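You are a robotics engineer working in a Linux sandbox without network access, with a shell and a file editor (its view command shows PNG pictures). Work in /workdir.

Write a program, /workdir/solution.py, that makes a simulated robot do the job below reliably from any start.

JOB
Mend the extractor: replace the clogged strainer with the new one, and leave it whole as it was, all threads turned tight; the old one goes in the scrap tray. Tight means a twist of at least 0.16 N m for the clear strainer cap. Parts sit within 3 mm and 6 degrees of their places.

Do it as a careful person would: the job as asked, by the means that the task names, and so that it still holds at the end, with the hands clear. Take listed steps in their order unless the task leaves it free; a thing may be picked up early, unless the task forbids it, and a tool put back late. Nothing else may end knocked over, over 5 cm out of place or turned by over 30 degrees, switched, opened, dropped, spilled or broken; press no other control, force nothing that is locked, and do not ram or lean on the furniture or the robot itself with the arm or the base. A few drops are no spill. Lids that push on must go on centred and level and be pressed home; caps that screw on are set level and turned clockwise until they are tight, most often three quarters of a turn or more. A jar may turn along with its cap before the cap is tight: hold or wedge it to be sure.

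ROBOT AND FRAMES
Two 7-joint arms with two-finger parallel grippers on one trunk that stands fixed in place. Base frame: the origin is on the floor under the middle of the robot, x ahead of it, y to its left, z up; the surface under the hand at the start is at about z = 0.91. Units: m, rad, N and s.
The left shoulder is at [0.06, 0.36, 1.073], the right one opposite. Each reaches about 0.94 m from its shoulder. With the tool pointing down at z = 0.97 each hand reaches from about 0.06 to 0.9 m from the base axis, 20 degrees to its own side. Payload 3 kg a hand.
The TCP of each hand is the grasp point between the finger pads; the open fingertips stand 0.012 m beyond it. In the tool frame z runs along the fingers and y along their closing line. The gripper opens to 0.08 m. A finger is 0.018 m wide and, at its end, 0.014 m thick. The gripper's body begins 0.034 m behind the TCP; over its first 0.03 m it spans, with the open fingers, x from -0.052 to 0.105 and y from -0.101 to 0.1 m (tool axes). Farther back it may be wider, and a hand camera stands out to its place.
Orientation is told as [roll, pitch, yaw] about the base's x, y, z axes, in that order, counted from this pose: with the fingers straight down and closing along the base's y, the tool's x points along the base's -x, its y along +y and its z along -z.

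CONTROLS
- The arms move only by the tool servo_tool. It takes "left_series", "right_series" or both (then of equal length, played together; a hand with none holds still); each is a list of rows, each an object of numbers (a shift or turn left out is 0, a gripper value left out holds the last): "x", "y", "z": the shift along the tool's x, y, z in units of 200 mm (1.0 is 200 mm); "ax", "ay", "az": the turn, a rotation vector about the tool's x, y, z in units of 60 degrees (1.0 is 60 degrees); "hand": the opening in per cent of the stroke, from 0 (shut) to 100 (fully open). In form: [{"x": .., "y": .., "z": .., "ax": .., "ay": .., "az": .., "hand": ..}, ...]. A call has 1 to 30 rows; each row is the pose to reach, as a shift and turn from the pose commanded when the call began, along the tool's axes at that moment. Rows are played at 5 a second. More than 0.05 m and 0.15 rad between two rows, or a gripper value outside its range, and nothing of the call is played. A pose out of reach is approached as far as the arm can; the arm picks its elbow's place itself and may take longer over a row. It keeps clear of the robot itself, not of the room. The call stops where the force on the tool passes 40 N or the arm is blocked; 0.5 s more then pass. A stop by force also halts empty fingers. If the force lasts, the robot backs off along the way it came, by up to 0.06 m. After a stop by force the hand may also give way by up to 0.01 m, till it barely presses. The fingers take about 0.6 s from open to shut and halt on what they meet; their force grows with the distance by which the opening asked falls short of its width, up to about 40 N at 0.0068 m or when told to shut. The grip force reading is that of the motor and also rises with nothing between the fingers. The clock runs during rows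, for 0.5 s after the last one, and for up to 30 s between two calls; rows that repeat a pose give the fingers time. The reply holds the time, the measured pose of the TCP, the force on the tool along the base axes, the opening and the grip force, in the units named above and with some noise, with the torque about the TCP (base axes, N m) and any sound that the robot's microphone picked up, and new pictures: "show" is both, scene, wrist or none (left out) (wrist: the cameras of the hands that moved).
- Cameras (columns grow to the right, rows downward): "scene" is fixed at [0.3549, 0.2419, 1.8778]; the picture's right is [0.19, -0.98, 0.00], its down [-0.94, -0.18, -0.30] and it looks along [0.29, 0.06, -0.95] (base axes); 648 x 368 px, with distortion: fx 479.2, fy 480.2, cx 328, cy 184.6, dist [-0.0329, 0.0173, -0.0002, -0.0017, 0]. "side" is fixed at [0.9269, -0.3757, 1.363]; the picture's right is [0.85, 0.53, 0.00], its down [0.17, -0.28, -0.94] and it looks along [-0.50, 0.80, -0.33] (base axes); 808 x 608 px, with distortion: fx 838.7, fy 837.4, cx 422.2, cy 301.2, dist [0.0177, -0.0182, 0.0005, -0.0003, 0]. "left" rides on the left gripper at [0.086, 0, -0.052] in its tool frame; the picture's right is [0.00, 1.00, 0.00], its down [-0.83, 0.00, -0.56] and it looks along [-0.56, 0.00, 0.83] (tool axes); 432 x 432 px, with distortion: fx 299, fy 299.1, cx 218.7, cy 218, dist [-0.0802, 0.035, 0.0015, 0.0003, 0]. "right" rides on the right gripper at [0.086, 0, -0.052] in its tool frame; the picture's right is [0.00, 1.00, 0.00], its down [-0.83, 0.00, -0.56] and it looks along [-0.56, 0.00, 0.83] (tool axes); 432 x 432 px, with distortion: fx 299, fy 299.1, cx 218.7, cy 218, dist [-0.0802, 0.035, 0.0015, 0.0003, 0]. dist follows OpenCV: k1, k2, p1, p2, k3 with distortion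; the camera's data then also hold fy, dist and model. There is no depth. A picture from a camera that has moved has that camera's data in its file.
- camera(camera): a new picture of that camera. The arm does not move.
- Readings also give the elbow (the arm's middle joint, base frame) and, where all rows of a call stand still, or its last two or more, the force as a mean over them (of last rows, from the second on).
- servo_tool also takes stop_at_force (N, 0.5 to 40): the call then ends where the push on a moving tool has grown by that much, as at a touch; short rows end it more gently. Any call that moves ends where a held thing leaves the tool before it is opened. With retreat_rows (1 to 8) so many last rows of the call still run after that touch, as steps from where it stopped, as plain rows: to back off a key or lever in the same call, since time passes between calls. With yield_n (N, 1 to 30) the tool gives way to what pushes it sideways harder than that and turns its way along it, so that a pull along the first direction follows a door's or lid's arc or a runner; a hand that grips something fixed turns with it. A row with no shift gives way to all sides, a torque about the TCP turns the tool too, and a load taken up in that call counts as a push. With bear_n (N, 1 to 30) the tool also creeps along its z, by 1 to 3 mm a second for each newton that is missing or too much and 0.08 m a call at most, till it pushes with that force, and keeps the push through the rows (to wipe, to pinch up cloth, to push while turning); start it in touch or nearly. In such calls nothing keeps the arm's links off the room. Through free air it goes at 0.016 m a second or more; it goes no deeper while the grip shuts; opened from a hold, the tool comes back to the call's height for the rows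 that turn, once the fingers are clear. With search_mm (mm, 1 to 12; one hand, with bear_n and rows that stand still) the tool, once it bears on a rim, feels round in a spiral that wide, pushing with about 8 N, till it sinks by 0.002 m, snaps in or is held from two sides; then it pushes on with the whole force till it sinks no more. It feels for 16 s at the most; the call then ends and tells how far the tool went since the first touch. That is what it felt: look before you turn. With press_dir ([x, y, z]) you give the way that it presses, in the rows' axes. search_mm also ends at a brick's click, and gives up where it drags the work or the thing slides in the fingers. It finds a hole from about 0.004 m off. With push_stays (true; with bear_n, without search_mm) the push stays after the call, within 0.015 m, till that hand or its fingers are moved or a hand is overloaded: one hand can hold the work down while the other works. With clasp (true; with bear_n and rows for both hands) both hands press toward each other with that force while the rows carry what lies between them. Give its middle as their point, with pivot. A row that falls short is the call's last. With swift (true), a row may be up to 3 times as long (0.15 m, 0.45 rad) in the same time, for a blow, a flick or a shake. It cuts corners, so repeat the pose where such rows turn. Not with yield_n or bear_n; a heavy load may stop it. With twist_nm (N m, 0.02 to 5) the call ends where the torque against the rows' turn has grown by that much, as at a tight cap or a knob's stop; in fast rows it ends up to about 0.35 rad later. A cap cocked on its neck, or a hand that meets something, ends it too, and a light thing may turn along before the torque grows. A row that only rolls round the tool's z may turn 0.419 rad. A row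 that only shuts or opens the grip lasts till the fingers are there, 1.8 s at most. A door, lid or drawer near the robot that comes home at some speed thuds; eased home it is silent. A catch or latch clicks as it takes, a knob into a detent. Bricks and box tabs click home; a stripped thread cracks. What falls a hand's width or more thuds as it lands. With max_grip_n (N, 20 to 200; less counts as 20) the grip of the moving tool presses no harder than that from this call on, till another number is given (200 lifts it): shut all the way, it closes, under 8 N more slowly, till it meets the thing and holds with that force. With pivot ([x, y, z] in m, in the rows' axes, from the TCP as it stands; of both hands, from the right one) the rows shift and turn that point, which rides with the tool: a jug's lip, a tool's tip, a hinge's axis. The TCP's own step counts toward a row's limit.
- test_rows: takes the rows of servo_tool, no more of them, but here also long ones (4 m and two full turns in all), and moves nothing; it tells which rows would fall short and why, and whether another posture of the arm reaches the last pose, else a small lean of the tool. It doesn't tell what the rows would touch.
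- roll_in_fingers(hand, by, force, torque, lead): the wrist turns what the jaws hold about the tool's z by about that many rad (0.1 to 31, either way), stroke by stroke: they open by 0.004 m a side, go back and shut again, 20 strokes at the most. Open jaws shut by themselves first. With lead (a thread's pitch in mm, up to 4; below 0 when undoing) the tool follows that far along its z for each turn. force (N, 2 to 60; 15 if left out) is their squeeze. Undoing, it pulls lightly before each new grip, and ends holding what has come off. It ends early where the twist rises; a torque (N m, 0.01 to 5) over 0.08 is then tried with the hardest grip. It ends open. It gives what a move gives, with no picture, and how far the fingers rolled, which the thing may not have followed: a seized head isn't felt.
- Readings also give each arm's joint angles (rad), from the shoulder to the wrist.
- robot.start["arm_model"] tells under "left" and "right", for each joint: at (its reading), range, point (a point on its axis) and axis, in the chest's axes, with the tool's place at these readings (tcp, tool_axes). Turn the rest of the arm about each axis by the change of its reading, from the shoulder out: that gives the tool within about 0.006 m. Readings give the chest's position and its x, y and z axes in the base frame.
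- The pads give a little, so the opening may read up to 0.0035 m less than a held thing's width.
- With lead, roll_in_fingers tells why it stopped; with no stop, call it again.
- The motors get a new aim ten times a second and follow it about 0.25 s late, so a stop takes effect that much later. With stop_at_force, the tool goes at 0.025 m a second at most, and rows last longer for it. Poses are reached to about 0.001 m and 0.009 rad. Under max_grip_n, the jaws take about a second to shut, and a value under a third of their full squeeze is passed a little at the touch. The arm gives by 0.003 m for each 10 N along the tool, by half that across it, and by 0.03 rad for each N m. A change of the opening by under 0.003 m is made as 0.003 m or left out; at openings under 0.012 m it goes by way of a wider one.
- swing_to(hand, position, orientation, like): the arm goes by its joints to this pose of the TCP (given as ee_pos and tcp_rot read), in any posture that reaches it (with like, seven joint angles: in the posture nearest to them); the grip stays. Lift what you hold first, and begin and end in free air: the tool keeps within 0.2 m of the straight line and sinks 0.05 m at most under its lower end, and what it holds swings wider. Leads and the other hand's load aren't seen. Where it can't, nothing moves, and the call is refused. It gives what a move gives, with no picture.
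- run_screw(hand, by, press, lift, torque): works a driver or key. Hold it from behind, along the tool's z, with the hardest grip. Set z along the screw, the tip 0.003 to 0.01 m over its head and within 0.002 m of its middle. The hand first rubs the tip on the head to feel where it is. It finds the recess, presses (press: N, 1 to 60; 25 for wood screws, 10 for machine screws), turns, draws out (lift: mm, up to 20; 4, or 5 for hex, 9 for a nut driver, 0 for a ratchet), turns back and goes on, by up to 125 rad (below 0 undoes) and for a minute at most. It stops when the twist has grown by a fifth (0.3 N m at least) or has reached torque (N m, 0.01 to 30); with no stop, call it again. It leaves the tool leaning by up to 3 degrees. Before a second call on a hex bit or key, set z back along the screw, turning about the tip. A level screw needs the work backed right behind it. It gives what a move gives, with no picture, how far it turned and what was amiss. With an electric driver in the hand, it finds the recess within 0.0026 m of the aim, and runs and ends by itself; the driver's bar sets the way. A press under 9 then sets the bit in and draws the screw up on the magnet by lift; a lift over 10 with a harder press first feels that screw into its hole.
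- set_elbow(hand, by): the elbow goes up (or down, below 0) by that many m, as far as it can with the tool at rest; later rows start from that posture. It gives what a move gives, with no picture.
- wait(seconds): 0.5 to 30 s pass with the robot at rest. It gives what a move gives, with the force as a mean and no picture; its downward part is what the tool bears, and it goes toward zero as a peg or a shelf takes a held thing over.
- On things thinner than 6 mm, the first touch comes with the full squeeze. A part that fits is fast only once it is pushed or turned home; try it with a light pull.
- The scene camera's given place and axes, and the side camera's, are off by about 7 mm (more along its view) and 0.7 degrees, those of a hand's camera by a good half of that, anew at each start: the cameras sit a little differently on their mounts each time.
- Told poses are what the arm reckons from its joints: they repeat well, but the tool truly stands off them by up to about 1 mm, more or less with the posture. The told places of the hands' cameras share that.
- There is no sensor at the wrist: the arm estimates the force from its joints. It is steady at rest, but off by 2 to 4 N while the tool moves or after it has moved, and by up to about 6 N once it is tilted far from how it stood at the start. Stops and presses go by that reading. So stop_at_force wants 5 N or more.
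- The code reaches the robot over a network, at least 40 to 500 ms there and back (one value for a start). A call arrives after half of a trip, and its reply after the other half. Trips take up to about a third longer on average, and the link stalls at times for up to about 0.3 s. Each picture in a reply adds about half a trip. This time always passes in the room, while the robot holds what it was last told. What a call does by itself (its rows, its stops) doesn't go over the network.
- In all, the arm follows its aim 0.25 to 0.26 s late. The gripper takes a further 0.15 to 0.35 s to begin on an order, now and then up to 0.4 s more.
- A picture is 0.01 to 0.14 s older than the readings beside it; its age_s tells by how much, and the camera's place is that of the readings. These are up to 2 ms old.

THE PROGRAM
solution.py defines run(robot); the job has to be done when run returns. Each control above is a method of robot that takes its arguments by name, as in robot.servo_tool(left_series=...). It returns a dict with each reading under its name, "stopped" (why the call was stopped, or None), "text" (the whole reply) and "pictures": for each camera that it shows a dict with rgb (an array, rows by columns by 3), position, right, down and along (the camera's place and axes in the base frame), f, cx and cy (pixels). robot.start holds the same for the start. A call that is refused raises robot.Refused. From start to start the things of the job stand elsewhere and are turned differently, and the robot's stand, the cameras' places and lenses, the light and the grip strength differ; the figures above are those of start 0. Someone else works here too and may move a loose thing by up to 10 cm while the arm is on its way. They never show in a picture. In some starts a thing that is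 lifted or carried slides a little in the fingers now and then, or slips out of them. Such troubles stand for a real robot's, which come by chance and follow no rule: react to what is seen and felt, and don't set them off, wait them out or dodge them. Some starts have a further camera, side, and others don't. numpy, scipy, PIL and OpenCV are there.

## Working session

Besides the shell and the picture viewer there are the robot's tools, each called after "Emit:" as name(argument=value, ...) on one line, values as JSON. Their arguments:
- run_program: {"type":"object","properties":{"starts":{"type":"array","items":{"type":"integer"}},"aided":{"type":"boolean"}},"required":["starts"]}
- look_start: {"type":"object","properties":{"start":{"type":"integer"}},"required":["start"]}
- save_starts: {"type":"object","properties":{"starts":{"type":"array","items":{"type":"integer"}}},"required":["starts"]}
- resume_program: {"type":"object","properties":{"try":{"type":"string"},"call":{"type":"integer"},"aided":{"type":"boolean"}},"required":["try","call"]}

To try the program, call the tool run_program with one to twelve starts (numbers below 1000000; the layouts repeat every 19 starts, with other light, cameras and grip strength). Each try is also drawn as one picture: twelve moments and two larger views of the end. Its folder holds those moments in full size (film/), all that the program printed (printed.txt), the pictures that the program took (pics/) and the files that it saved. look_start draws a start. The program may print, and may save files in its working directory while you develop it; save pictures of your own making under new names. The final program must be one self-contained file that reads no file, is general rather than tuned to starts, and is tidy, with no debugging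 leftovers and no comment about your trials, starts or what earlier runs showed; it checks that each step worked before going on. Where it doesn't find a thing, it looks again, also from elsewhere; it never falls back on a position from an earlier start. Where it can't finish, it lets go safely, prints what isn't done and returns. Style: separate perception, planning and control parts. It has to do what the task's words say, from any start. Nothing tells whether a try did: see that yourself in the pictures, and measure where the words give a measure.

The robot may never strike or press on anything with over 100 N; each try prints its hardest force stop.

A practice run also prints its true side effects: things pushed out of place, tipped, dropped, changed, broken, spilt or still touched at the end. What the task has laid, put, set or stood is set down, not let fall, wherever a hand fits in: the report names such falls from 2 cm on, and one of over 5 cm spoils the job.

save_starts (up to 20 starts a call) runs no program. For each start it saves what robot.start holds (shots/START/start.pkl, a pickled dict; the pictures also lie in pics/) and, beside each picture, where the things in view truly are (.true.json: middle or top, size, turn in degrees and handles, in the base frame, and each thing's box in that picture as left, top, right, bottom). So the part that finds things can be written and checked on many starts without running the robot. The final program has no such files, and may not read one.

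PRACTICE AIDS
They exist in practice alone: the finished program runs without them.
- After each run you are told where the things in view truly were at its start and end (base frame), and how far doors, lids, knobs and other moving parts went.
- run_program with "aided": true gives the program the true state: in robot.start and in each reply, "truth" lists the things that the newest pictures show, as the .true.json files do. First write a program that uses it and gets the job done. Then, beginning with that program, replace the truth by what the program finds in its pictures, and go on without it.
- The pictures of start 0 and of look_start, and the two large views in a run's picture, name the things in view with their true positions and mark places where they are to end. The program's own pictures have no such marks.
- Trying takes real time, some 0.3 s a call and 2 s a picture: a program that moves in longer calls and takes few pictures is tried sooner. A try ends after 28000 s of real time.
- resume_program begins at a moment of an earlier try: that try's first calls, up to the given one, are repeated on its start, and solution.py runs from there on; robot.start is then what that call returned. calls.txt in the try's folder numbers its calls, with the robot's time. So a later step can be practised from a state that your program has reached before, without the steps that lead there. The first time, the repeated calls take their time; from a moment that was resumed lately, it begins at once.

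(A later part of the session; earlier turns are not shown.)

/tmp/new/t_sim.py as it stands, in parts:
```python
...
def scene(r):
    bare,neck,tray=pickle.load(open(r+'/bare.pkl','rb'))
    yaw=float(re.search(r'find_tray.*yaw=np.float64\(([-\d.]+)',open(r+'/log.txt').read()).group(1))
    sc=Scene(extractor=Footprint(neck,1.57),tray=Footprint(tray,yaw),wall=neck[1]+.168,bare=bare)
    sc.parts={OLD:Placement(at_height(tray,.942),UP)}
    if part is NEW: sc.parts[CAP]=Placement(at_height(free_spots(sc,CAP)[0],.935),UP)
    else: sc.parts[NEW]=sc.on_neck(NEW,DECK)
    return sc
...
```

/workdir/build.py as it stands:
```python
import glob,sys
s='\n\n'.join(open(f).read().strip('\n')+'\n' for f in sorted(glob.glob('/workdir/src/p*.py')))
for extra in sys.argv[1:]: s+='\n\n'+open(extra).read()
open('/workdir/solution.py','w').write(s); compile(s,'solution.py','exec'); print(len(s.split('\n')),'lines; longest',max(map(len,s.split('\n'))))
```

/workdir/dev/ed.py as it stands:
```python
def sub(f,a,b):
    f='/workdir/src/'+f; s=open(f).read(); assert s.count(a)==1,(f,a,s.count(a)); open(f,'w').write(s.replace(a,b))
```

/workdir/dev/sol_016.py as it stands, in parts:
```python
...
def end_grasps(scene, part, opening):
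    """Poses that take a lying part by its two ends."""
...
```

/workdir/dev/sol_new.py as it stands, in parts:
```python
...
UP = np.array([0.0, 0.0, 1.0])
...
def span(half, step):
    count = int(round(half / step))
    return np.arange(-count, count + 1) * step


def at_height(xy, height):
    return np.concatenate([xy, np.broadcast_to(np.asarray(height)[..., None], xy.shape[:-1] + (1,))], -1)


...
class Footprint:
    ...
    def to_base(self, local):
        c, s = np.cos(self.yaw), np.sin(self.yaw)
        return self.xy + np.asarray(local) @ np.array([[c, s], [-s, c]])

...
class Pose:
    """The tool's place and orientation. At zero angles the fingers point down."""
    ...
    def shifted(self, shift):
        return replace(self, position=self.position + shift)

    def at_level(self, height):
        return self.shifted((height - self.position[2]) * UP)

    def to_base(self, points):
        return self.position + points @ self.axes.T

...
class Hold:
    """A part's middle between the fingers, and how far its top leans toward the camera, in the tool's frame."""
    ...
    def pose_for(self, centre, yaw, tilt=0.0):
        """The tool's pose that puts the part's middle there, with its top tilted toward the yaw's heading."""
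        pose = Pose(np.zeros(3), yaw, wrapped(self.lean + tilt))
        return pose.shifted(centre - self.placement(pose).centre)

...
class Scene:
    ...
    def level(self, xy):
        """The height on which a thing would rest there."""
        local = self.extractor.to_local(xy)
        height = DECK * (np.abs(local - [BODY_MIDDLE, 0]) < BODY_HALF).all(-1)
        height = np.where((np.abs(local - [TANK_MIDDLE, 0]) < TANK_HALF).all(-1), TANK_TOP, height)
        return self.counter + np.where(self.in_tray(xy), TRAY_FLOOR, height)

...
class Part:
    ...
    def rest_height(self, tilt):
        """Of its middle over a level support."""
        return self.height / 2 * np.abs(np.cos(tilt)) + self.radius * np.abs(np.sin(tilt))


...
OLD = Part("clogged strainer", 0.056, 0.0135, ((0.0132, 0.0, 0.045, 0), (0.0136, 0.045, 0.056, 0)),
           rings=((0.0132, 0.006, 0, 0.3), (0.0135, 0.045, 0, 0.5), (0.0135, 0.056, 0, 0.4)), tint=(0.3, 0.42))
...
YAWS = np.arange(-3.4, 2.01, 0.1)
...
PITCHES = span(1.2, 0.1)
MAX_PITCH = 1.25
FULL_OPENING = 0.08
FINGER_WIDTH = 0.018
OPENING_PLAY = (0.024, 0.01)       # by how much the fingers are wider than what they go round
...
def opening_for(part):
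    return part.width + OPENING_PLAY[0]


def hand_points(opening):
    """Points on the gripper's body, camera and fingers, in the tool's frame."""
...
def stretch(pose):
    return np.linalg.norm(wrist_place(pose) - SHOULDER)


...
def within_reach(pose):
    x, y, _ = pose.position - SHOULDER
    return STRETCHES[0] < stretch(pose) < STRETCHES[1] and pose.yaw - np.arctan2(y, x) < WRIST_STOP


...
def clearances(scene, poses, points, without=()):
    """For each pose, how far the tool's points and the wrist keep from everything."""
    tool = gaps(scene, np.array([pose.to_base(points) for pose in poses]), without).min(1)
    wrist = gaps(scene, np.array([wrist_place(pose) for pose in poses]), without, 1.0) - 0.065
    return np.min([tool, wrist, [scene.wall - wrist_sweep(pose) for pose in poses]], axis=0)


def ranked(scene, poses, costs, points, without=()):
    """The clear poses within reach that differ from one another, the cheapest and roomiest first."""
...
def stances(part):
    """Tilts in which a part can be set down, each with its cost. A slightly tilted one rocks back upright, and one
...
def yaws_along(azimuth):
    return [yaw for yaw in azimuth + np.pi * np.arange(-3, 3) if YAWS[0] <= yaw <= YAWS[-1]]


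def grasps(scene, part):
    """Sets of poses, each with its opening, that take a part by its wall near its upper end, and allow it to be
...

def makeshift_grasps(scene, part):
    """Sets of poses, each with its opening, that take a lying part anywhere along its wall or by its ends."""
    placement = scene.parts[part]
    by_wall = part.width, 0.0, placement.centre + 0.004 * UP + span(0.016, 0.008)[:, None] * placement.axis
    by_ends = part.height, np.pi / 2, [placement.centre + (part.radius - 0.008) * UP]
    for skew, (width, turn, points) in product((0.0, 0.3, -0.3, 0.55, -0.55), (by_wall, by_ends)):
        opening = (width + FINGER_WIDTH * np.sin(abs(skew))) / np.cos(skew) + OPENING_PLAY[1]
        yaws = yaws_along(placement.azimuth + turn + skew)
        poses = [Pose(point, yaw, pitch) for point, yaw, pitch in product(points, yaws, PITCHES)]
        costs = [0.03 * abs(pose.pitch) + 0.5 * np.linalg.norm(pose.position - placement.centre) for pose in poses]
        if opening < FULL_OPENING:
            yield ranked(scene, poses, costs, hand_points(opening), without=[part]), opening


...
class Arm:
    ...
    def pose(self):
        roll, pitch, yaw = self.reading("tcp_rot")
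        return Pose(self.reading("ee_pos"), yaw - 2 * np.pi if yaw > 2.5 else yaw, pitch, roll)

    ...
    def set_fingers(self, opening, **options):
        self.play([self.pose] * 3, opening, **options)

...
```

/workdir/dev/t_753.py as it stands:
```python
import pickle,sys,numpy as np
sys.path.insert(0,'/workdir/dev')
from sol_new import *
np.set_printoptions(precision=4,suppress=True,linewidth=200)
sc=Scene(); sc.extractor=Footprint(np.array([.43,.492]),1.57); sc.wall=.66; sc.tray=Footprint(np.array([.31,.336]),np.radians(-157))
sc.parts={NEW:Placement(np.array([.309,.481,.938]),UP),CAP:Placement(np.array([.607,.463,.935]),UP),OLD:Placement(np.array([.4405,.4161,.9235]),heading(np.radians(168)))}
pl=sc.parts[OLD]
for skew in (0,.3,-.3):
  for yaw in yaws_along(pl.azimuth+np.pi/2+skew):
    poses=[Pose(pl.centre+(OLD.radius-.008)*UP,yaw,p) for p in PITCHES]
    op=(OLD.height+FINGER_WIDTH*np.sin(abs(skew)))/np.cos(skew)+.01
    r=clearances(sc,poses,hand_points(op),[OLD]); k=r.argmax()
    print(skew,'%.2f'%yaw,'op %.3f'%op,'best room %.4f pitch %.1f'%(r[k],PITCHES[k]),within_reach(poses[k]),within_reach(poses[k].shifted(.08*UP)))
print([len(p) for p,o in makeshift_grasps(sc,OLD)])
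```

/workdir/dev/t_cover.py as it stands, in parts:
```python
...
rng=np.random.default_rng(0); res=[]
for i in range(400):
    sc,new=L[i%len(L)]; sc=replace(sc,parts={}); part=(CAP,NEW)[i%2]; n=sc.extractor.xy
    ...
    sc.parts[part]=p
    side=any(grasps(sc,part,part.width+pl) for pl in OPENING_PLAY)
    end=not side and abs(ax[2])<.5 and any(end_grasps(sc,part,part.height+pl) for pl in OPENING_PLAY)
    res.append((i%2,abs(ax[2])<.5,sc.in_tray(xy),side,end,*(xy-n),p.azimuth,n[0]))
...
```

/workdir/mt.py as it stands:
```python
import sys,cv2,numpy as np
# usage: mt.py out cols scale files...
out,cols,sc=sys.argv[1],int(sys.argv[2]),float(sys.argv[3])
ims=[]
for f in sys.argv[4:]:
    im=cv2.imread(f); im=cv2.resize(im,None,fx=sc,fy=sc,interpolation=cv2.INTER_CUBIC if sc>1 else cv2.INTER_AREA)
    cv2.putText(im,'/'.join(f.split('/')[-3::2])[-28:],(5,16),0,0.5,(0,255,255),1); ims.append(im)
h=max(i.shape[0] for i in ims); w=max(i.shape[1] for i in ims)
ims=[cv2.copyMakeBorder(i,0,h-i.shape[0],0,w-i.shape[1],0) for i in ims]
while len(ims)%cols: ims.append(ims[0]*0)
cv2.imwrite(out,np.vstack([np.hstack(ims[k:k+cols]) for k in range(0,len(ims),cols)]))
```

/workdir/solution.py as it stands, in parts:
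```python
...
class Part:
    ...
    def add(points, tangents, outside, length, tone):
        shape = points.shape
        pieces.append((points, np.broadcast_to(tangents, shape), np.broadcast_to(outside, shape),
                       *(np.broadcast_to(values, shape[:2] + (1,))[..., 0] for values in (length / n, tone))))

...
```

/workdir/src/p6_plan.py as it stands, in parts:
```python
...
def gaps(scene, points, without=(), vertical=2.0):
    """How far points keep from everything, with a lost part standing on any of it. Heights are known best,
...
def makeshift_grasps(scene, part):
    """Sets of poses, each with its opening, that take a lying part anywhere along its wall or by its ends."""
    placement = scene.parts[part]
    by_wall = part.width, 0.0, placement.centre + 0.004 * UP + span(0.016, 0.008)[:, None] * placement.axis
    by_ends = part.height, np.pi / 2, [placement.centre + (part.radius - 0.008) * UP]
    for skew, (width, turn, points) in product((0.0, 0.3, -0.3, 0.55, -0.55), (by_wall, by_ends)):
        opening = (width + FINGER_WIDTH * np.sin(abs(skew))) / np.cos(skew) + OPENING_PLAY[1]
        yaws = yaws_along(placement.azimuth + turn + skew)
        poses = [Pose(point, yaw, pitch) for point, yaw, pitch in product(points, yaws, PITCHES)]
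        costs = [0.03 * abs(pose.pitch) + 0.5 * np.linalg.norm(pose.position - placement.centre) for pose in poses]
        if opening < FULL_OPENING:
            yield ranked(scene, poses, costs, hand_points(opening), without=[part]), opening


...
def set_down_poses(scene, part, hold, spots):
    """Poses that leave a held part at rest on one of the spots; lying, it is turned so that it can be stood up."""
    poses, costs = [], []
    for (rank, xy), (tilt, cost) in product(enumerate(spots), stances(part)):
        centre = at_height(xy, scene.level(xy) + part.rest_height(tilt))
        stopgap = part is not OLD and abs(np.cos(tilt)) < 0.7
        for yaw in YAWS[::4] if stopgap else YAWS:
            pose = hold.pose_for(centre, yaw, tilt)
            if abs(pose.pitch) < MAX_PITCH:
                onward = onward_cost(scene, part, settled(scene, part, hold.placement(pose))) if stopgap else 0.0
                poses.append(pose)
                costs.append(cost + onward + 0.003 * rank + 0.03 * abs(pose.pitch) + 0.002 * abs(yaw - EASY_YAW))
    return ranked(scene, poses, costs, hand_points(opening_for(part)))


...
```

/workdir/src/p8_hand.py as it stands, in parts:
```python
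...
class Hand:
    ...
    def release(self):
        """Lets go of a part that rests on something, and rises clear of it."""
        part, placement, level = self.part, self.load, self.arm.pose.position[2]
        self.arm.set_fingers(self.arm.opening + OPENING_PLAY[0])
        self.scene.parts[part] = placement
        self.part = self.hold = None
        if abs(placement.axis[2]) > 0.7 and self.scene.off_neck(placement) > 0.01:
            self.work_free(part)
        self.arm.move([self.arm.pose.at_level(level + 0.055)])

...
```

```bash
cd /workdir && python3 - <<'E'
s=open('dev/t_cover.py').read()
s=s.replace("side=any(grasps(sc,part,part.width+pl) for pl in OPENING_PLAY)","side=any(p for p,o in grasps(sc,part))")
s=s.replace("any(end_grasps(sc,part,part.height+pl) for pl in OPENING_PLAY)","any(p for p,o in makeshift_grasps(sc,part))")
s=s.replace("range(400)","range(900)").replace("[i%2]","[i%3>0]").replace("(i%2,","(i%3>0,")
open('dev/t_cover.py','w').write(s)
open('dev/x_hi.py','w').write('''
def makeshift_grasps(scene, part):
    placement = scene.parts[part]
    by_wall = part.width, 0.0, placement.centre + 0.004 * UP + span(0.016, 0.008)[:, None] * placement.axis
    by_ends = part.height, np.pi / 2, [placement.centre + (part.radius - depth) * UP for depth in (0.008, 0.002)]
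    for skew, (width, turn, points) in product((0.0, 0.3, -0.3, 0.55, -0.55), (by_wall, by_ends)):
        opening = (width + FINGER_WIDTH * np.sin(abs(skew))) / np.cos(skew) + OPENING_PLAY[1]
        yaws = yaws_along(placement.azimuth + turn + skew)
        poses = [Pose(point, yaw, pitch) for point, yaw, pitch in product(points, yaws, PITCHES)]
        costs = [0.03 * abs(pose.pitch) + 0.5 * np.linalg.norm(pose.position - placement.centre) for pose in poses]
        if opening < FULL_OPENING:
            yield ranked(scene, poses, costs, hand_points(opening), without=[part]), opening
''')
E
(timeout 280 python3 dev/t_cover.py; cp v/a.png v/a0.png; timeout 280 python3 dev/t_cover.py dev/x_hi.py) 2>&1; python3 mt.py v/m.png 2 0.7 v/a0.png v/a.png
```

```text
cap lying counter 239 side 0.56 end 0.37 none 0.07
cap standing counter 58 side 0.95 end 0.00 none 0.05
cap standing tray 3 side 1.00 end 0.00 none 0.00
new lying counter 435 side 0.38 end 0.37 none 0.26
new lying tray 1 side 0.00 end 0.00 none 1.00
new standing counter 160 side 0.87 end 0.00 none 0.13
new standing tray 4 side 1.00 end 0.00 none 0.00
cap lying counter 239 side 0.56 end 0.37 none 0.06
cap standing counter 58 side 0.95 end 0.00 none 0.05
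cap standing tray 3 side 1.00 end 0.00 none 0.00
new lying counter 435 side 0.38 end 0.38 none 0.24
new lying tray 1 side 0.00 end 0.00 none 1.00
new standing counter 160 side 0.87 end 0.00 none 0.13
new standing tray 4 side 1.00 end 0.00 none 0.00
```

View /workdir/v/m.png

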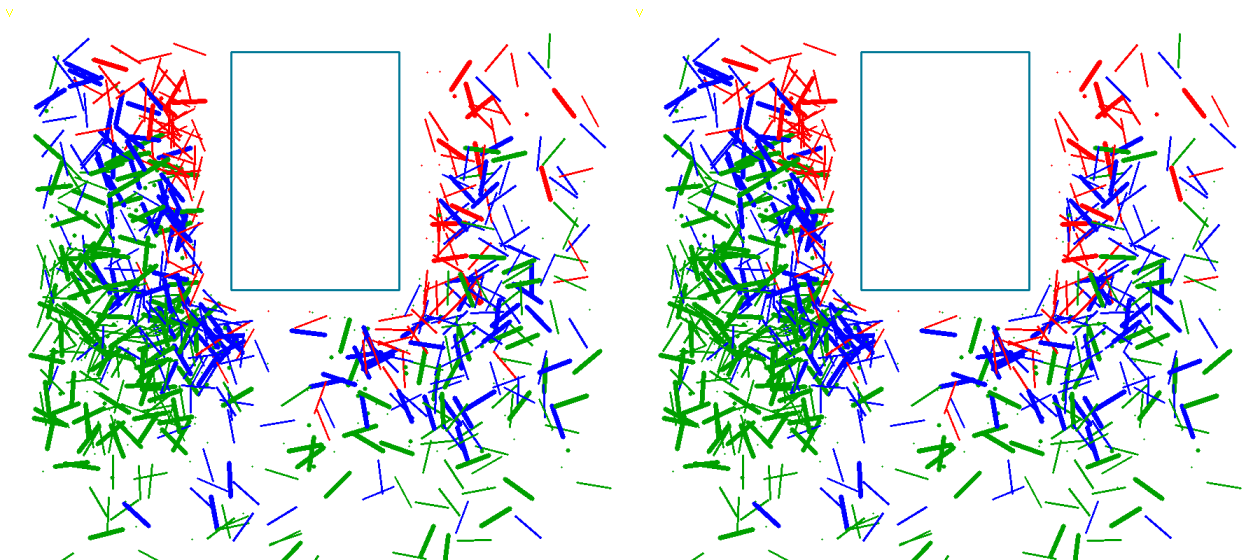

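```bash
cd /workdir && python3 - <<'E'
import sys; sys.path.insert(0,'dev')
from ed import sub
sub('p6_plan.py',"[placement.centre + (part.radius - 0.008) * UP]","[placement.centre + (part.radius - depth) * UP for depth in (0.008, 0.002)]")
E
cat dev/x_par.py dev/x_res.py; awk '$0 ~ /43[0-9]\.|44[0-9]\./' runs/077_start753/calls.txt | cut -c1-120 | head -20
```

```text
RUN='070_start667'; SKIP=3; PARTS={CAP:[.522,.283,.935],OLD:[.642,.252,.942]}; LOST={NEW:[.521,.39,1.0]}
import re
def prepare_test(robot, job):
    sc = job.scene; log = open('/workdir/runs/%s/log.txt' % RUN).read()
    m = re.search(r'calibrate_mount  -> \[2: \[(.*?)\] S\(\S+ \[(.*?)\]', log)
    job.arm.mount_error = np.array(m.group(1).split(), float)
    sc.bare, neck, tray = pickle.load(open('/workdir/runs/%s/bare.pkl' % RUN, 'rb'))
    sc.counter = float(m.group(2).split()[2]) - .105; sc.extractor = Footprint(neck, 1.57); sc.wall = neck[1] + .168
    sc.tray = Footprint(tray, float(re.search(r'find_tray.*yaw=np.float64\(([-\d.]+)', log).group(1)))
    sc.parts = {p: Placement(np.array(v), UP) for p, v in PARTS.items()}; sc.lost = {p: np.array(v) for p, v in LOST.items()}
    for n in ['prepare', 'take_cap_off', 'discard_old_strainer', 'insert_new_strainer'][:SKIP]: setattr(job, n, lambda: None)
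196 432.6 s servo_tool
197 434.4 s servo_tool
198 434.7 s camera
199 436.4 s servo_tool
200 436.8 s camera
201 439.4 s wait
202 442.1 s wait
203 442.6 s test_rows
204 447.6 s servo_tool
205 447.9 s camera
206 448.7 s test_rows
```

```bash
cd /workdir && echo "RUN='077_start753'; SKIP=2; PARTS={CAP:[.6066,.4642,.935],NEW:[.309,.481,.938]}; LOST={OLD:[.44,.416,.93]}" > dev/x_par.py && python3 build.py dev/trace.py dev/x_par.py dev/x_res.py
```

```text
2015 lines; longest 242
```

Emit:
resume_program(try="077_start753", call=201)

```text
start 753: the program ran to its end; ended at 638 s after 81 calls; force stops 0; side effects: none; picture: runs/078_start753/film.png
truly, at the start (base frame, m): strainer middle [0.309, 0.481, 0.938], turned 180.0 degrees; clear strainer cap middle [0.43, 0.492, 1.02], turned -90.0 degrees; clogged strainer middle [0.43, 0.492, 1.013], turned -90.0 degrees; scrap top [0.311, 0.337, 0.914], turned -158.0 degrees; dirty beaker middle [0.58, 0.01, 0.946], turned -30.0 degrees; extractor middle [0.43, 0.535, 0.964], turned -90.0 degrees; scrap tray middle [0.311, 0.337, 0.922], turned -158.0 degrees; medium measuring cylinder middle [0.75, 0.28, 1.01], turned -90.0 degrees
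truly, at the end (base frame, m): strainer middle [0.309, 0.481, 0.938], turned 180.0 degrees; clear strainer cap middle [0.607, 0.463, 0.935], turned -82.0 degrees; clogged strainer middle [0.474, 0.372, 0.924], turned 147.0 degrees; scrap top [0.31, 0.336, 0.914], turned -157.0 degrees; extractor middle [0.43, 0.535, 0.964], turned -90.0 degrees; scrap tray middle [0.31, 0.336, 0.922], turned -157.0 degrees; kitchen scale tare button middle [0.714, 0.465, 0.929], slid to -0.0 (shut 0.0, open 0.002); dirty beaker middle [0.58, 0.01, 0.946], turned -30.0 degrees; kitchen scale middle [0.8, 0.52, 0.919], turned -90.0 degrees
truly, parts that move: kitchen scale tare button slides from 0 (shut) to 2 (open) mm: -0 at the start, -0 to -0 on the way, -0 at the end
Setback: room had to be made round the clogged strainer.
Setback: there is no room to set the clogged strainer down.
Setback: there is no room to set the clogged strainer down.
Setback: there is no room to set the clogged strainer down.
Setback: there is no room to set the clogged strainer down.
Setback: there is no room to set the clogged strainer down.
Setback: there is no room to set the clogged strainer down.
Setback: there is no room to set the clogged strainer down.
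Setback: there is no room to set the clogged strainer down.
Setback: there is no room to set the clogged strainer down.
Not done: putting the clogged strainer in the tray; putting the new strainer in; screwing the cap on.
elbow-wall max -0.195 []
```

```bash
cd /workdir && grep -vE "first_reached  -> None" runs/078_start753/log.txt | cut -c1-220 | head -40
```

```text
 444.7 find_extractor  -> Footprint(xy=array([0.4309, 0.4936]), yaw=np.float64(1.609))  (0s)
 444.7 find_tray  -> Footprint(xy=array([0.3101, 0.3366]), yaw=np.float64(0.4))  (0s)
 465.1 search_part clogged strainer -> [2: S(0.57 [0.4405 0.416  0.9239] tilt 90 az 168) S(0.54 [0.4403 0.416  0.9238] tilt 90 az -12)]  (11s)
 465.1 first_reached  -> P([0.4405 0.416  0.9354] y-1.79 p0.70) | P([0.4382 0.3903 1.0378] y1.50 p-0.00) w 0.0800 F [ 1.7 -1.6 -2.1] Tz 0.28  (5s)
 465.1 free_spots clogged strainer -> [8: [0.5375 0.3843] [0.5095 0.3403]]  (0s)
 488.9 fit_near clogged strainer -> S(0.71 [0.4397 0.4153 0.9218] tilt 90 az 167)  (0s)
 491.6 fit_near clogged strainer -> S(0.72 [0.4397 0.4157 0.9228] tilt 90 az 168)  (0s)
 501.6 fit_near clogged strainer -> S(0.65 [0.4398 0.4158 0.9228] tilt 90 az 167)  (0s)
 505.9 grip clogged strainer -> None | P([0.4398 0.4159 0.9342] y-1.78 p0.70) w 0.0554 F [ 1.6  0.  -0.2] Tz 0.39 hold -0.0075 0.0086 2.400 foot -0.0150 (3s)
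 510.0 lift  -> None | P([0.4396 0.4159 0.9683] y-1.78 p0.70) w 0.0554 F [ 0.8  0.4 -4.8] Tz 0.15 hold -0.0075 0.0086 2.400 foot 0.0191 (4s)
 526.7   stop stopped in row 4 (left hand): the force on the tool changed by as much as was asked; the commanded pose now lies on the row's line, as far along as the tool got [] P([0.5384 0.3842 0.9367] y-1.78 p0.70) [ 1
 530.0 release  -> None | P([0.5382 0.3845 0.9918] y-1.78 p0.69) w 0.0796 F [ 1.6  0.1 -1. ] Tz 0.27  (2s)
 530.0 let_go_below  -> None | P([0.5382 0.3845 0.9918] y-1.78 p0.69) w 0.0796 F [ 1.6  0.1 -1. ] Tz 0.27  (7s)
 530.0 shift clogged strainer -> None | P([0.5382 0.3845 0.9918] y-1.78 p0.69) w 0.0796 F [ 1.6  0.1 -1. ] Tz 0.27  (25s)
 532.4 recover  -> None | P([0.5382 0.3845 0.9915] y-1.78 p0.70) w 0.0796 F [ 1.7  0.2 -1. ] Tz 0.28  (1s)
 537.8 find_extractor  -> Footprint(xy=array([0.4322, 0.4914]), yaw=np.float64(1.6))  (0s)
 537.8 find_tray  -> Footprint(xy=array([0.3105, 0.3367]), yaw=np.float64(0.4))  (0s)
 558.1 search_part clogged strainer -> [2: S(0.66 [0.5395 0.3863 0.923 ] tilt 90 az 168) S(0.62 [0.5393 0.3863 0.9231] tilt 90 az -12)]  (8s)
 558.1 first_reached  -> P([0.5229 0.3899 0.9271] y-0.22 p-0.10) | P([0.5366 0.3582 1.0369] y1.50 p0.00) w 0.0796 F [ 1.5 -1.  -0.4] Tz 0.29  (4s)
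 573.2 fit_near clogged strainer -> S(0.63 [0.5408 0.3863 0.9217] tilt 90 az 168)  (0s)
 575.7 fit_near clogged strainer -> S(0.65 [0.5416 0.3864 0.9218] tilt 91 az 168)  (0s)
 585.6 fit_near clogged strainer -> S(0.74 [0.5403 0.3869 0.9232] tilt 89 az 169)  (0s)
 590.1 grip clogged strainer -> None | P([0.525  0.3901 0.9252] y-0.22 p-0.10) w 0.0258 F [ 1.6 -0.4  0.3] Tz 0.32 hold -0.0165 0.0051 1.488 foot -0.0160 (3s)
 594.3 lift  -> None | P([0.5245 0.3903 0.9598] y-0.22 p-0.10) w 0.0256 F [ 1.3 -0.1 -3.2] Tz 0.16 hold -0.0165 0.0051 1.488 foot 0.0186 (3s)
 594.3 set_down_poses clogged strainer -> [0: ]  (0s)
 596.7 recover  -> None | P([0.5246 0.3903 0.9597] y-0.22 p-0.10) w 0.0256 F [ 1.3 -0.1 -3.1] Tz 0.16 hold -0.0165 0.0051 1.488 foot 0.0185 (2s)
 596.7 set_down_poses clogged strainer -> [0: ]  (0s)
 599.1 recover  -> None | P([0.5246 0.3903 0.9597] y-0.22 p-0.10) w 0.0256 F [ 1.3 -0.1 -3.1] Tz 0.15 hold -0.0165 0.0051 1.488 foot 0.0185 (2s)
 599.1 set_down_poses clogged strainer -> [0: ]  (0s)
 601.4 recover  -> None | P([0.5246 0.3903 0.9597] y-0.22 p-0.10) w 0.0256 F [ 1.3  0.  -3.1] Tz 0.16 hold -0.0165 0.0051 1.488 foot 0.0185 (2s)
 601.4 set_down_poses clogged strainer -> [0: ]  (0s)
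 603.8 recover  -> None | P([0.5246 0.3903 0.9597] y-0.22 p-0.10) w 0.0256 F [ 1.4 -0.1 -3.2] Tz 0.15 hold -0.0165 0.0051 1.488 foot 0.0185 (2s)
 603.8 set_down_poses clogged strainer -> [0: ]  (0s)
 606.2 recover  -> None | P([0.5246 0.3903 0.9597] y-0.22 p-0.10) w 0.0256 F [ 1.3  0.  -3.1] Tz 0.15 hold -0.0165 0.0051 1.488 foot 0.0185 (2s)
 606.2 set_down_poses clogged strainer -> [0: ]  (0s)
 608.6 recover  -> None | P([0.5246 0.3903 0.9597] y-0.22 p-0.10) w 0.0256 F [ 1.3  0.  -3.1] Tz 0.16 hold -0.0165 0.0051 1.488 foot 0.0185 (2s)
 608.6 set_down_poses clogged strainer -> [0: ]  (0s)
 611.0 recover  -> None | P([0.5246 0.3903 0.9597] y-0.22 p-0.10) w 0.0256 F [ 1.4 -0.1 -3. ] Tz 0.17 hold -0.0165 0.0051 1.488 foot 0.0185 (2s)
 611.0 set_down_poses clogged strainer -> [0: ]  (0s)
 613.3 recover  -> None | P([0.5246 0.3903 0.9597] y-0.22 p-0.10) w 0.0256 F [ 1.4  0.  -3.1] Tz 0.15 hold -0.0165 0.0051 1.488 foot 0.0185 (2s)
```

```bash
cd /workdir && python3 build.py && cp solution.py dev/sol_new.py && cat > dev/t_753c.py <<'E'
exec(open('/workdir/dev/t_753.py').read().split('for skew in')[0])
del sc.parts[OLD]; hold=Hold(-.0165,.0051,1.488)
for tilt,cost in stances(OLD):
    c=at_height(sc.tray.xy,sc.level(sc.tray.xy)+OLD.rest_height(tilt))
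    poses=[hold.pose_for(c,y,tilt) for y in YAWS]
    if abs(poses[0].pitch)>MAX_PITCH: print('%.2f'%tilt,'pitch %.2f'%poses[0].pitch); continue
    for op in (opening_for(OLD),OLD.width+.01):
        r=clearances(sc,poses,hand_points(op))
        print('%.2f'%tilt,'op %.3f'%op,'pitch %.2f'%poses[0].pitch,' '.join('%.1f:%.0f/%.0f%s'%(p.yaw,1e3*g,1e3*stretch(p),'' if within_reach(p) and within_reach(p.shifted(.08*UP)) else 'X') for p,g in zip(poses,r) if g>0))
E
python3 dev/t_753c.py
```

```text
1937 lines; longest 119
0.00 pitch 1.49
3.14 pitch -1.65
0.18 pitch 1.67
-0.18 pitch 1.31
1.57 pitch 3.06
-1.57 op 0.051 pitch -0.08 -1.5:3/173X -1.4:3/170X -1.3:3/167X -1.2:9/163X -1.1:8/160X -1.0:6/157X -0.9:4/154X -0.8:2/152X 1.6:1/183X 1.7:4/187X 1.8:6/190X 1.9:8/193X 2.0:9/196X
-1.57 op 0.037 pitch -0.08 -3.0:1/210 -2.9:3/210 -2.8:5/208 -2.7:6/207 -2.6:3/205 -2.5:2/203 -2.4:0/201 -1.7:1/180 -1.6:3/177 -1.5:5/173X -1.4:3/170X -1.3:3/167X -1.2:9/163X -1.1:9/160X -1.0:9/157X -0.9:6/154X -0.8:4/152X -0.7:2/149X -0.6:1/147X 0.1:1/143X 0.2:2/144X 0.3:4/146X 0.4:6/147X 0.5:4/149X 0.6:2/152X 0.7:1/154X 1.4:1/177X 1.5:2/180X 1.6:4/183X 1.7:6/187X 1.8:9/190X 1.9:9/193X 2.0:9/196X
2.10 pitch -2.70
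-2.10 op 0.051 pitch -0.61 
-2.10 op 0.037 pitch -0.61 
```

```bash
cd /workdir && python3 - <<'E'
import sys; sys.path.insert(0,'dev')
from ed import sub
sub('p6_plan.py',"""    return ranked(scene, poses, costs, hand_points(opening_for(part)))
""","""    options = (ranked(scene, poses, costs, hand_points(part.width + play)) for play in OPENING_PLAY)
    return next(filter(None, options), [])
""")
sub('p8_hand.py',"""        part, placement, level = self.part, self.load, self.arm.pose.position[2]
        self.arm.set_fingers(self.arm.opening + OPENING_PLAY[0])
""","""        part, placement, pose = self.part, self.load, self.arm.pose
        wide, narrow = self.arm.opening + np.array(OPENING_PLAY)
        self.arm.set_fingers(wide if gaps(self.scene, pose.to_base(hand_points(wide))).min() > 0 else narrow)
""")
sub('p8_hand.py',"self.arm.pose.at_level(level + 0.055)","self.arm.pose.at_level(pose.position[2] + 0.055)")
E
python3 build.py dev/trace.py dev/x_par.py dev/x_res.py
```

```text
2017 lines; longest 242
```

Emit:
resume_program(try="077_start753", call=201)

```text
start 753: the program ran to its end; ended at 942 s after 217 calls; force stops 0; side effects: none; picture: runs/079_start753/film.png
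truly, at the start (base frame, m): strainer middle [0.309, 0.481, 0.938], turned 180.0 degrees; clear strainer cap middle [0.43, 0.492, 1.02], turned -90.0 degrees; clogged strainer middle [0.43, 0.492, 1.013], turned -90.0 degrees; scrap top [0.311, 0.337, 0.914], turned -158.0 degrees; dirty beaker middle [0.58, 0.01, 0.946], turned -30.0 degrees; extractor middle [0.43, 0.535, 0.964], turned -90.0 degrees; scrap tray middle [0.311, 0.337, 0.922], turned -158.0 degrees; medium measuring cylinder middle [0.75, 0.28, 1.01], turned -90.0 degrees
truly, at the end (base frame, m): strainer middle [0.431, 0.491, 1.013], turned 180.0 degrees; clear strainer cap middle [0.43, 0.492, 1.02], turned -31.0 degrees; clogged strainer middle [0.32, 0.337, 0.942], turned 13.0 degrees; scrap top [0.31, 0.336, 0.914], turned -157.0 degrees; extractor middle [0.43, 0.535, 0.964], turned -90.0 degrees; scrap tray middle [0.31, 0.336, 0.922], turned -157.0 degrees; kitchen scale tare button middle [0.714, 0.465, 0.929], slid to -0.0 (shut 0.0, open 0.002); kitchen scale middle [0.8, 0.52, 0.919], turned -90.0 degrees
truly, parts that move: kitchen scale tare button slides from 0 (shut) to 2 (open) mm: -0 at the start, -0 to -0 on the way, -0 at the end; top wide drawer slides from 0 (shut) to 420 (open) mm: 0 at the start, 0 to 0 on the way, 0 at the end
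Setback: room had to be made round the clogged strainer.
The extractor is mended.
elbow-wall max -0.195 []
```

```bash
cd /workdir && python3 build.py && cp solution.py dev/sol_080.py && rm -rf dev/src_080 && cp -r src dev/src_080 && (python3 -m pyflakes solution.py 2>&1 | head; python3 - <<'E'
import ast,re,collections
s=open('/workdir/solution.py').read(); t=ast.parse(s)
words=collections.Counter(re.findall(r'[A-Za-z_]\w*',re.sub(r'#.*|""".*?"""','',s,flags=0)))
names=set()
for n in ast.walk(t):
    if isinstance(n,(ast.FunctionDef,ast.ClassDef)): names.add(n.name)
    if isinstance(n,ast.Name) and isinstance(n.ctx,ast.Store): names.add(n.id)
    if isinstance(n,ast.alias): names.add((n.asname or n.name))
    if isinstance(n,ast.arg): names.add(n.arg)
print('used once:',[n for n in names if words[n]<2])
print('open/read:',re.findall(r'\bopen\(|pickle|truth|imwrite|\.true',s))
print([l for l in s.split('\n') if re.search(r'\b(run \d|trial|start \d|TODO|debug)',l,re.I)])
print(max(map(len,s.split('\n'))))
E
); grep -n "print(" solution.py; grep -n "^# [A-Z]" solution.py
```

```text
1939 lines; longest 119
python3.13: No module named pyflakes
used once: []
open/read: []
[]
119
487:def find_footprint(view, mask, pattern, counter, height, turn):
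505:            best = (scores.max(), Footprint(pose[:2], pose[2]))
511:    score, found = find_footprint(view, teal_mask(view), extractor_pattern(), counter, 0.055, 2 * np.pi)
520:    return Footprint(neck, poses[scores.argmax(), 2])
524:    score, found = find_footprint(view, red_mask(view), tray_pattern(), counter, 0.015, np.pi)
872:        return Footprint(frame.to_base(middle), frame.yaw), np.array(half), scene.counter + height
886:            yield (Footprint(placement.centre[:2], placement.azimuth), np.array(half),
937:    return [replace(pose, yaw=pose.yaw + done, position=at_height(Footprint(xy, done).to_base(pose.position[:2] - xy),
1920:                print(f"Setback: {setback}.")
1934:        print("Not done: " + "; ".join(step[0] for step in steps) + "." if steps else "The extractor is mended.")
13:# Sizes (m) and geometry
191:# Perception
786:# Planning
1225:# Control
1612:# The job
```

Emit:
run_program(starts=[569,570,571,572,574,575,576,577,578,579])

```text
start 569: the program ran to its end; ended at 480 s after 230 calls; force stops 0; side effects: none; picture: runs/080_start569/film.png
truly, at the start (base frame, m): strainer middle [0.693, 0.141, 0.938], turned 97.0 degrees; clear strainer cap middle [0.73, 0.392, 1.02], turned -90.0 degrees; clogged strainer middle [0.73, 0.392, 1.013], turned -90.0 degrees; scrap top [0.699, 0.247, 0.914], turned -155.0 degrees; extractor middle [0.73, 0.435, 0.964], turned -90.0 degrees; scrap tray middle [0.699, 0.247, 0.922], turned -155.0 degrees
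truly, at the end (base frame, m): strainer middle [0.73, 0.391, 1.013], turned 133.0 degrees; clear strainer cap middle [0.73, 0.392, 1.02], turned -40.0 degrees; clogged strainer middle [0.696, 0.243, 0.942], turned -103.0 degrees; scrap top [0.699, 0.247, 0.914], turned -155.0 degrees; extractor middle [0.73, 0.435, 0.964], turned -90.0 degrees; scrap tray middle [0.699, 0.247, 0.922], turned -155.0 degrees; kitchen scale tare button middle [1.014, 0.365, 0.929], slid to -0.0 (shut 0.0, open 0.002); medium measuring cylinder middle [1.05, 0.18, 1.01], turned -90.0 degrees; top wide drawer middle [0.771, 0.225, 0.752], slid to 0.0 (shut 0.0, open 0.42); kitchen scale middle [1.1, 0.42, 0.919], turned -90.0 degrees
truly, parts that move: kitchen scale tare button slides from 0 (shut) to 2 (open) mm: -0 at the start, -0 to -0 on the way, -0 at the end; top wide drawer slides from 0 (shut) to 420 (open) mm: 0 at the start, 0 to 0 on the way, 0 at the end; middle wide drawer slides from 0 (shut) to 420 (open) mm: 0 at the start, 0 to 0 on the way, 0 at the end
The extractor is mended.

start 570: the program ran to its end; ended at 513 s after 242 calls; force stops 0; side effects: none; picture: runs/080_start570/film.png
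truly, at the start (base frame, m): strainer middle [0.685, 0.184, 0.938], turned 168.0 degrees; clear strainer cap middle [0.68, 0.442, 1.02], turned -90.0 degrees; clogged strainer middle [0.68, 0.442, 1.013], turned -90.0 degrees; scrap top [0.607, 0.327, 0.914], turned 162.0 degrees
truly, at the end (base frame, m): strainer middle [0.679, 0.442, 1.013], turned 169.0 degrees; clear strainer cap middle [0.68, 0.441, 1.02], turned -39.0 degrees; clogged strainer middle [0.604, 0.329, 0.942], turned -75.0 degrees; scrap top [0.607, 0.327, 0.914], turned 162.0 degrees; extractor middle [0.68, 0.484, 0.964], turned -90.0 degrees; scrap tray middle [0.607, 0.327, 0.922], turned 162.0 degrees; kitchen scale tare button middle [0.964, 0.415, 0.929], slid to -0.0 (shut 0.0, open 0.002); medium measuring cylinder middle [1.0, 0.23, 1.01], turned -90.0 degrees; top wide drawer middle [0.722, 0.275, 0.752], slid to 0.0 (shut 0.0, open 0.42); kitchen scale middle [1.05, 0.47, 0.919], turned -90.0 degrees
truly, parts that move: kitchen scale tare button slides from 0 (shut) to 2 (open) mm: -0 at the start, -0 to -0 on the way, -0 at the end; top wide drawer slides from 0 (shut) to 420 (open) mm: 0 at the start, 0 to 0 on the way, 0 at the end; middle wide drawer slides from 0 (shut) to 420 (open) mm: 0 at the start, 0 to 0 on the way, 0 at the end
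The extractor is mended.

start 571: the program ran to its end; ended at 551 s after 232 calls; force stops 0; side effects: none; picture: runs/080_start571/film.png
truly, at the start (base frame, m): strainer middle [0.549, 0.448, 0.938], turned 142.0 degrees; clear strainer cap middle [0.68, 0.392, 1.02], turned -90.0 degrees; clogged strainer middle [0.68, 0.392, 1.013], turned -90.0 degrees; scrap top [0.587, 0.177, 0.914], turned 14.0 degrees; scrap tray middle [0.587, 0.177, 0.922], turned 14.0 degrees
truly, at the end (base frame, m): strainer middle [0.68, 0.39, 1.013], turned 155.0 degrees; clear strainer cap middle [0.679, 0.391, 1.02], turned -40.0 degrees; clogged strainer middle [0.583, 0.174, 0.942], turned -135.0 degrees; scrap top [0.587, 0.177, 0.914], turned 14.0 degrees; extractor middle [0.68, 0.434, 0.964], turned -90.0 degrees; scrap tray middle [0.587, 0.177, 0.922], turned 14.0 degrees; kitchen scale tare button middle [0.964, 0.365, 0.929], slid to -0.0 (shut 0.0, open 0.002); medium measuring cylinder middle [1.0, 0.18, 1.01], turned -90.0 degrees; top wide drawer middle [0.722, 0.225, 0.752], slid to 0.0 (shut 0.0, open 0.42); kitchen scale middle [1.05, 0.42, 0.919], turned -90.0 degrees
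truly, parts that move: kitchen scale tare button slides from 0 (shut) to 2 (open) mm: -0 at the start, -0 to -0 on the way, -0 at the end; top wide drawer slides from 0 (shut) to 420 (open) mm: 0 at the start, 0 to 0 on the way, 0 at the end; middle wide drawer slides from 0 (shut) to 420 (open) mm: 0 at the start, 0 to 0 on the way, 0 at the end
The extractor is mended.

start 572: the program ran to its end; ended at 516 s after 257 calls; force stops 0; side effects: none; picture: runs/080_start572/film.png
truly, at the start (base frame, m): strainer middle [0.482, 0.391, 0.938], turned -5.0 degrees; clear strainer cap middle [0.63, 0.392, 1.02], turned -90.0 degrees; clogged strainer middle [0.63, 0.392, 1.013], turned -90.0 degrees; scrap top [0.645, 0.255, 0.914], turned -90.0 degrees; extractor middle [0.63, 0.435, 0.964], turned -90.0 degrees; scrap tray middle [0.645, 0.255, 0.922], turned -90.0 degrees; dirty beaker middle [0.78, -0.09, 0.946], turned -30.0 degrees
truly, at the end (base frame, m): strainer middle [0.631, 0.391, 1.013], turned -4.0 degrees; clear strainer cap middle [0.63, 0.392, 1.02], turned -40.0 degrees; clogged strainer middle [0.644, 0.255, 0.942], turned -85.0 degrees; scrap top [0.645, 0.255, 0.914], turned -90.0 degrees; extractor middle [0.63, 0.435, 0.964], turned -90.0 degrees; scrap tray middle [0.645, 0.255, 0.922], turned -90.0 degrees; kitchen scale tare button middle [0.914, 0.365, 0.929], slid to -0.0 (shut 0.0, open 0.002); medium measuring cylinder middle [0.95, 0.18, 1.01], turned -90.0 degrees; top wide drawer middle [0.672, 0.225, 0.752], slid to 0.0 (shut 0.0, open 0.42); kitchen scale middle [1.0, 0.42, 0.919], turned -90.0 degrees
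truly, parts that move: kitchen scale tare button slides from 0 (shut) to 2 (open) mm: -0 at the start, -0 to -0 on the way, -0 at the end; middle wide drawer slides from 0 (shut) to 420 (open) mm: 0 at the start, 0 to 0 on the way, 0 at the end; top wide drawer slides from 0 (shut) to 420 (open) mm: 0 at the start, 0 to 0 on the way, 0 at the end
The extractor is mended.

start 574: the program ran to its end; ended at 474 s after 232 calls; force stops 0; side effects: none; picture: runs/080_start574/film.png
truly, at the start (base frame, m): strainer middle [0.583, 0.279, 0.938], turned 154.0 degrees; clear strainer cap middle [0.73, 0.392, 1.02], turned -90.0 degrees; clogged strainer middle [0.73, 0.392, 1.013], turned -90.0 degrees; scrap top [0.708, 0.274, 0.914], turned -88.0 degrees
truly, at the end (base frame, m): strainer middle [0.729, 0.392, 1.013], turned 155.0 degrees; clear strainer cap middle [0.728, 0.391, 1.02], turned -40.0 degrees; clogged strainer middle [0.705, 0.274, 0.942], turned -85.0 degrees; scrap top [0.708, 0.274, 0.914], turned -88.0 degrees; extractor middle [0.729, 0.434, 0.964], turned -91.0 degrees; scrap tray middle [0.708, 0.274, 0.922], turned -88.0 degrees; kitchen scale tare button middle [1.014, 0.365, 0.929], slid to -0.0 (shut 0.0, open 0.002); medium measuring cylinder middle [1.05, 0.18, 1.01], turned -90.0 degrees; top wide drawer middle [0.771, 0.225, 0.752], slid to 0.0 (shut 0.0, open 0.42); kitchen scale middle [1.1, 0.42, 0.919], turned -90.0 degrees
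truly, parts that move: kitchen scale tare button slides from 0 (shut) to 2 (open) mm: -0 at the start, -0 to -0 on the way, -0 at the end; top wide drawer slides from 0 (shut) to 420 (open) mm: 0 at the start, 0 to 0 on the way, 0 at the end; middle wide drawer slides from 0 (shut) to 420 (open) mm: 0 at the start, 0 to 0 on the way, 0 at the end
The extractor is mended.

start 575: the program ran to its end; ended at 492 s after 231 calls; force stops 0; side effects: none; picture: runs/080_start575/film.png
truly, at the start (base frame, m): strainer middle [0.602, 0.133, 0.938], turned -169.0 degrees; clear strainer cap middle [0.73, 0.392, 1.02], turned -90.0 degrees; clogged strainer middle [0.73, 0.392, 1.013], turned -90.0 degrees; scrap top [0.706, 0.223, 0.914], turned 16.0 degrees
truly, at the end (base frame, m): strainer middle [0.731, 0.391, 1.013], turned -170.0 degrees; clear strainer cap middle [0.73, 0.392, 1.02], turned -17.0 degrees; clogged strainer middle [0.702, 0.222, 0.942], turned -132.0 degrees; scrap top [0.706, 0.223, 0.914], turned 16.0 degrees; extractor middle [0.73, 0.435, 0.964], turned -90.0 degrees; scrap tray middle [0.706, 0.223, 0.922], turned 16.0 degrees; medium measuring cylinder middle [1.05, 0.18, 1.01], turned -90.0 degrees; top wide drawer middle [0.772, 0.225, 0.752], slid to 0.0 (shut 0.0, open 0.42); kitchen scale middle [1.1, 0.42, 0.919], turned -90.0 degrees
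truly, parts that move: kitchen scale tare button slides from 0 (shut) to 2 (open) mm: -0 at the start, -0 to -0 on the way, -0 at the end; top wide drawer slides from 0 (shut) to 420 (open) mm: 0 at the start, 0 to 0 on the way, 0 at the end; middle wide drawer slides from 0 (shut) to 420 (open) mm: 0 at the start, 0 to 0 on the way, 0 at the end
The extractor is mended.

start 576: the program ran to its end; ended at 611 s after 266 calls; force stops 0; side effects: none; picture: runs/080_start576/film.png
truly, at the start (base frame, m): strainer middle [0.568, 0.268, 0.938], turned 11.0 degrees; clear strainer cap middle [0.68, 0.442, 1.02], turned -90.0 degrees; clogged strainer middle [0.68, 0.442, 1.013], turned -90.0 degrees; scrap top [0.67, 0.286, 0.914], turned -141.0 degrees; extractor middle [0.68, 0.485, 0.964], turned -90.0 degrees; scrap tray middle [0.67, 0.286, 0.922], turned -141.0 degrees
truly, at the end (base frame, m): strainer middle [0.681, 0.442, 1.013], turned 11.0 degrees; clear strainer cap middle [0.68, 0.441, 1.02], turned 174.0 degrees; clogged strainer middle [0.666, 0.284, 0.942], turned -141.0 degrees; scrap top [0.67, 0.286, 0.914], turned -141.0 degrees; extractor middle [0.68, 0.484, 0.964], turned -91.0 degrees; scrap tray middle [0.67, 0.286, 0.922], turned -141.0 degrees; kitchen scale tare button middle [0.964, 0.415, 0.929], slid to -0.0 (shut 0.0, open 0.002); medium measuring cylinder middle [1.0, 0.23, 1.01], turned -90.0 degrees; top wide drawer middle [0.721, 0.275, 0.752], slid to 0.0 (shut 0.0, open 0.42); kitchen scale middle [1.05, 0.47, 0.919], turned -90.0 degrees
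truly, parts that move: kitchen scale tare button slides from 0 (shut) to 2 (open) mm: -0 at the start, -0 to -0 on the way, -0 at the end; top wide drawer slides from 0 (shut) to 420 (open) mm: 0 at the start, 0 to 0 on the way, 0 at the end; middle wide drawer slides from 0 (shut) to 420 (open) mm: 0 at the start, 0 to 0 on the way, 0 at the end
Setback: the arm stopped: stopped in row 2 (left hand): the held thing left the tool; the commanded pose is now the measured one.
The extractor is mended.

start 577: the program ran to its end; ended at 467 s after 230 calls; force stops 0; side effects: none; picture: runs/080_start577/film.png
truly, at the start (base frame, m): strainer middle [0.524, 0.306, 0.938], turned -30.0 degrees; clear strainer cap middle [0.63, 0.392, 1.02], turned -90.0 degrees; clogged strainer middle [0.63, 0.392, 1.013], turned -90.0 degrees; scrap top [0.645, 0.255, 0.914], turned -90.0 degrees; scrap tray middle [0.645, 0.255, 0.922], turned -90.0 degrees; extractor middle [0.63, 0.435, 0.964], turned -90.0 degrees
truly, at the end (base frame, m): strainer middle [0.63, 0.393, 1.013], turned -24.0 degrees; clear strainer cap middle [0.63, 0.392, 1.02], turned -42.0 degrees; clogged strainer middle [0.644, 0.255, 0.942], turned -84.0 degrees; scrap top [0.645, 0.255, 0.914], turned -90.0 degrees; extractor middle [0.63, 0.435, 0.964], turned -90.0 degrees; scrap tray middle [0.645, 0.255, 0.922], turned -90.0 degrees; kitchen scale tare button middle [0.914, 0.365, 0.929], slid to -0.0 (shut 0.0, open 0.002); medium measuring cylinder middle [0.95, 0.18, 1.01], turned -90.0 degrees; top wide drawer middle [0.672, 0.225, 0.752], slid to 0.0 (shut 0.0, open 0.42); kitchen scale middle [1.0, 0.42, 0.919], turned -90.0 degrees
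truly, parts that move: kitchen scale tare button slides from 0 (shut) to 2 (open) mm: -0 at the start, -0 to -0 on the way, -0 at the end; middle wide drawer slides from 0 (shut) to 420 (open) mm: 0 at the start, 0 to 0 on the way, 0 at the end; top wide drawer slides from 0 (shut) to 420 (open) mm: 0 at the start, 0 to 0 on the way, 0 at the end
The extractor is mended.

start 578: the program ran to its end; ended at 518 s after 257 calls; force stops 0; side effects: none; picture: runs/080_start578/film.png
truly, at the start (base frame, m): strainer middle [0.628, 0.35, 0.938], turned -93.0 degrees; clear strainer cap middle [0.73, 0.392, 1.02], turned -90.0 degrees; clogged strainer middle [0.73, 0.392, 1.013], turned -90.0 degrees; scrap top [0.669, 0.19, 0.914], turned -44.0 degrees; extractor middle [0.73, 0.435, 0.964], turned -90.0 degrees; scrap tray middle [0.669, 0.19, 0.922], turned -44.0 degrees
truly, at the end (base frame, m): strainer middle [0.728, 0.391, 1.013], turned -92.0 degrees; clear strainer cap middle [0.729, 0.391, 1.02], turned -44.0 degrees; clogged strainer middle [0.668, 0.191, 0.942], turned -132.0 degrees; scrap top [0.669, 0.19, 0.914], turned -44.0 degrees; extractor middle [0.729, 0.434, 0.964], turned -91.0 degrees; scrap tray middle [0.669, 0.19, 0.922], turned -44.0 degrees; medium measuring cylinder middle [1.05, 0.18, 1.01], turned -90.0 degrees; top wide drawer middle [0.772, 0.225, 0.752], slid to 0.0 (shut 0.0, open 0.42); kitchen scale middle [1.1, 0.42, 0.919], turned -90.0 degrees
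truly, parts that move: kitchen scale tare button slides from 0 (shut) to 2 (open) mm: -0 at the start, -0 to -0 on the way, -0 at the end; top wide drawer slides from 0 (shut) to 420 (open) mm: 0 at the start, 0 to 0 on the way, 0 at the end; middle wide drawer slides from 0 (shut) to 420 (open) mm: 0 at the start, 0 to 0 on the way, 0 at the end
The extractor is mended.

start 579: the program ran to its end; ended at 493 s after 248 calls; force stops 0; side effects: none; picture: runs/080_start579/film.png
truly, at the start (base frame, m): strainer middle [0.563, 0.304, 0.938], turned -124.0 degrees; clear strainer cap middle [0.68, 0.442, 1.02], turned -90.0 degrees; clogged strainer middle [0.68, 0.442, 1.013], turned -90.0 degrees; scrap top [0.661, 0.31, 0.914], turned -105.0 degrees
truly, at the end (base frame, m): strainer middle [0.678, 0.442, 1.013], turned -125.0 degrees; clear strainer cap middle [0.679, 0.441, 1.02], turned -43.0 degrees; clogged strainer middle [0.659, 0.307, 0.942], turned -91.0 degrees; scrap top [0.661, 0.31, 0.914], turned -105.0 degrees; extractor middle [0.679, 0.484, 0.964], turned -91.0 degrees; scrap tray middle [0.661, 0.31, 0.922], turned -105.0 degrees; kitchen scale tare button middle [0.964, 0.415, 0.929], slid to -0.0 (shut 0.0, open 0.002); medium measuring cylinder middle [1.0, 0.23, 1.01], turned -90.0 degrees; top wide drawer middle [0.721, 0.275, 0.752], slid to 0.0 (shut 0.0, open 0.42); kitchen scale middle [1.05, 0.47, 0.919], turned -90.0 degrees
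truly, parts that move: kitchen scale tare button slides from 0 (shut) to 2 (open) mm: -0 at the start, -0 to -0 on the way, -0 at the end; top wide drawer slides from 0 (shut) to 420 (open) mm: 0 at the start, 0 to 0 on the way, 0 at the end; middle wide drawer slides from 0 (shut) to 420 (open) mm: 0 at the start, 0 to 0 on the way, 0 at the end
The extractor is mended.
```

```bash
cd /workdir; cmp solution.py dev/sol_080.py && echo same
```

```text
same
```

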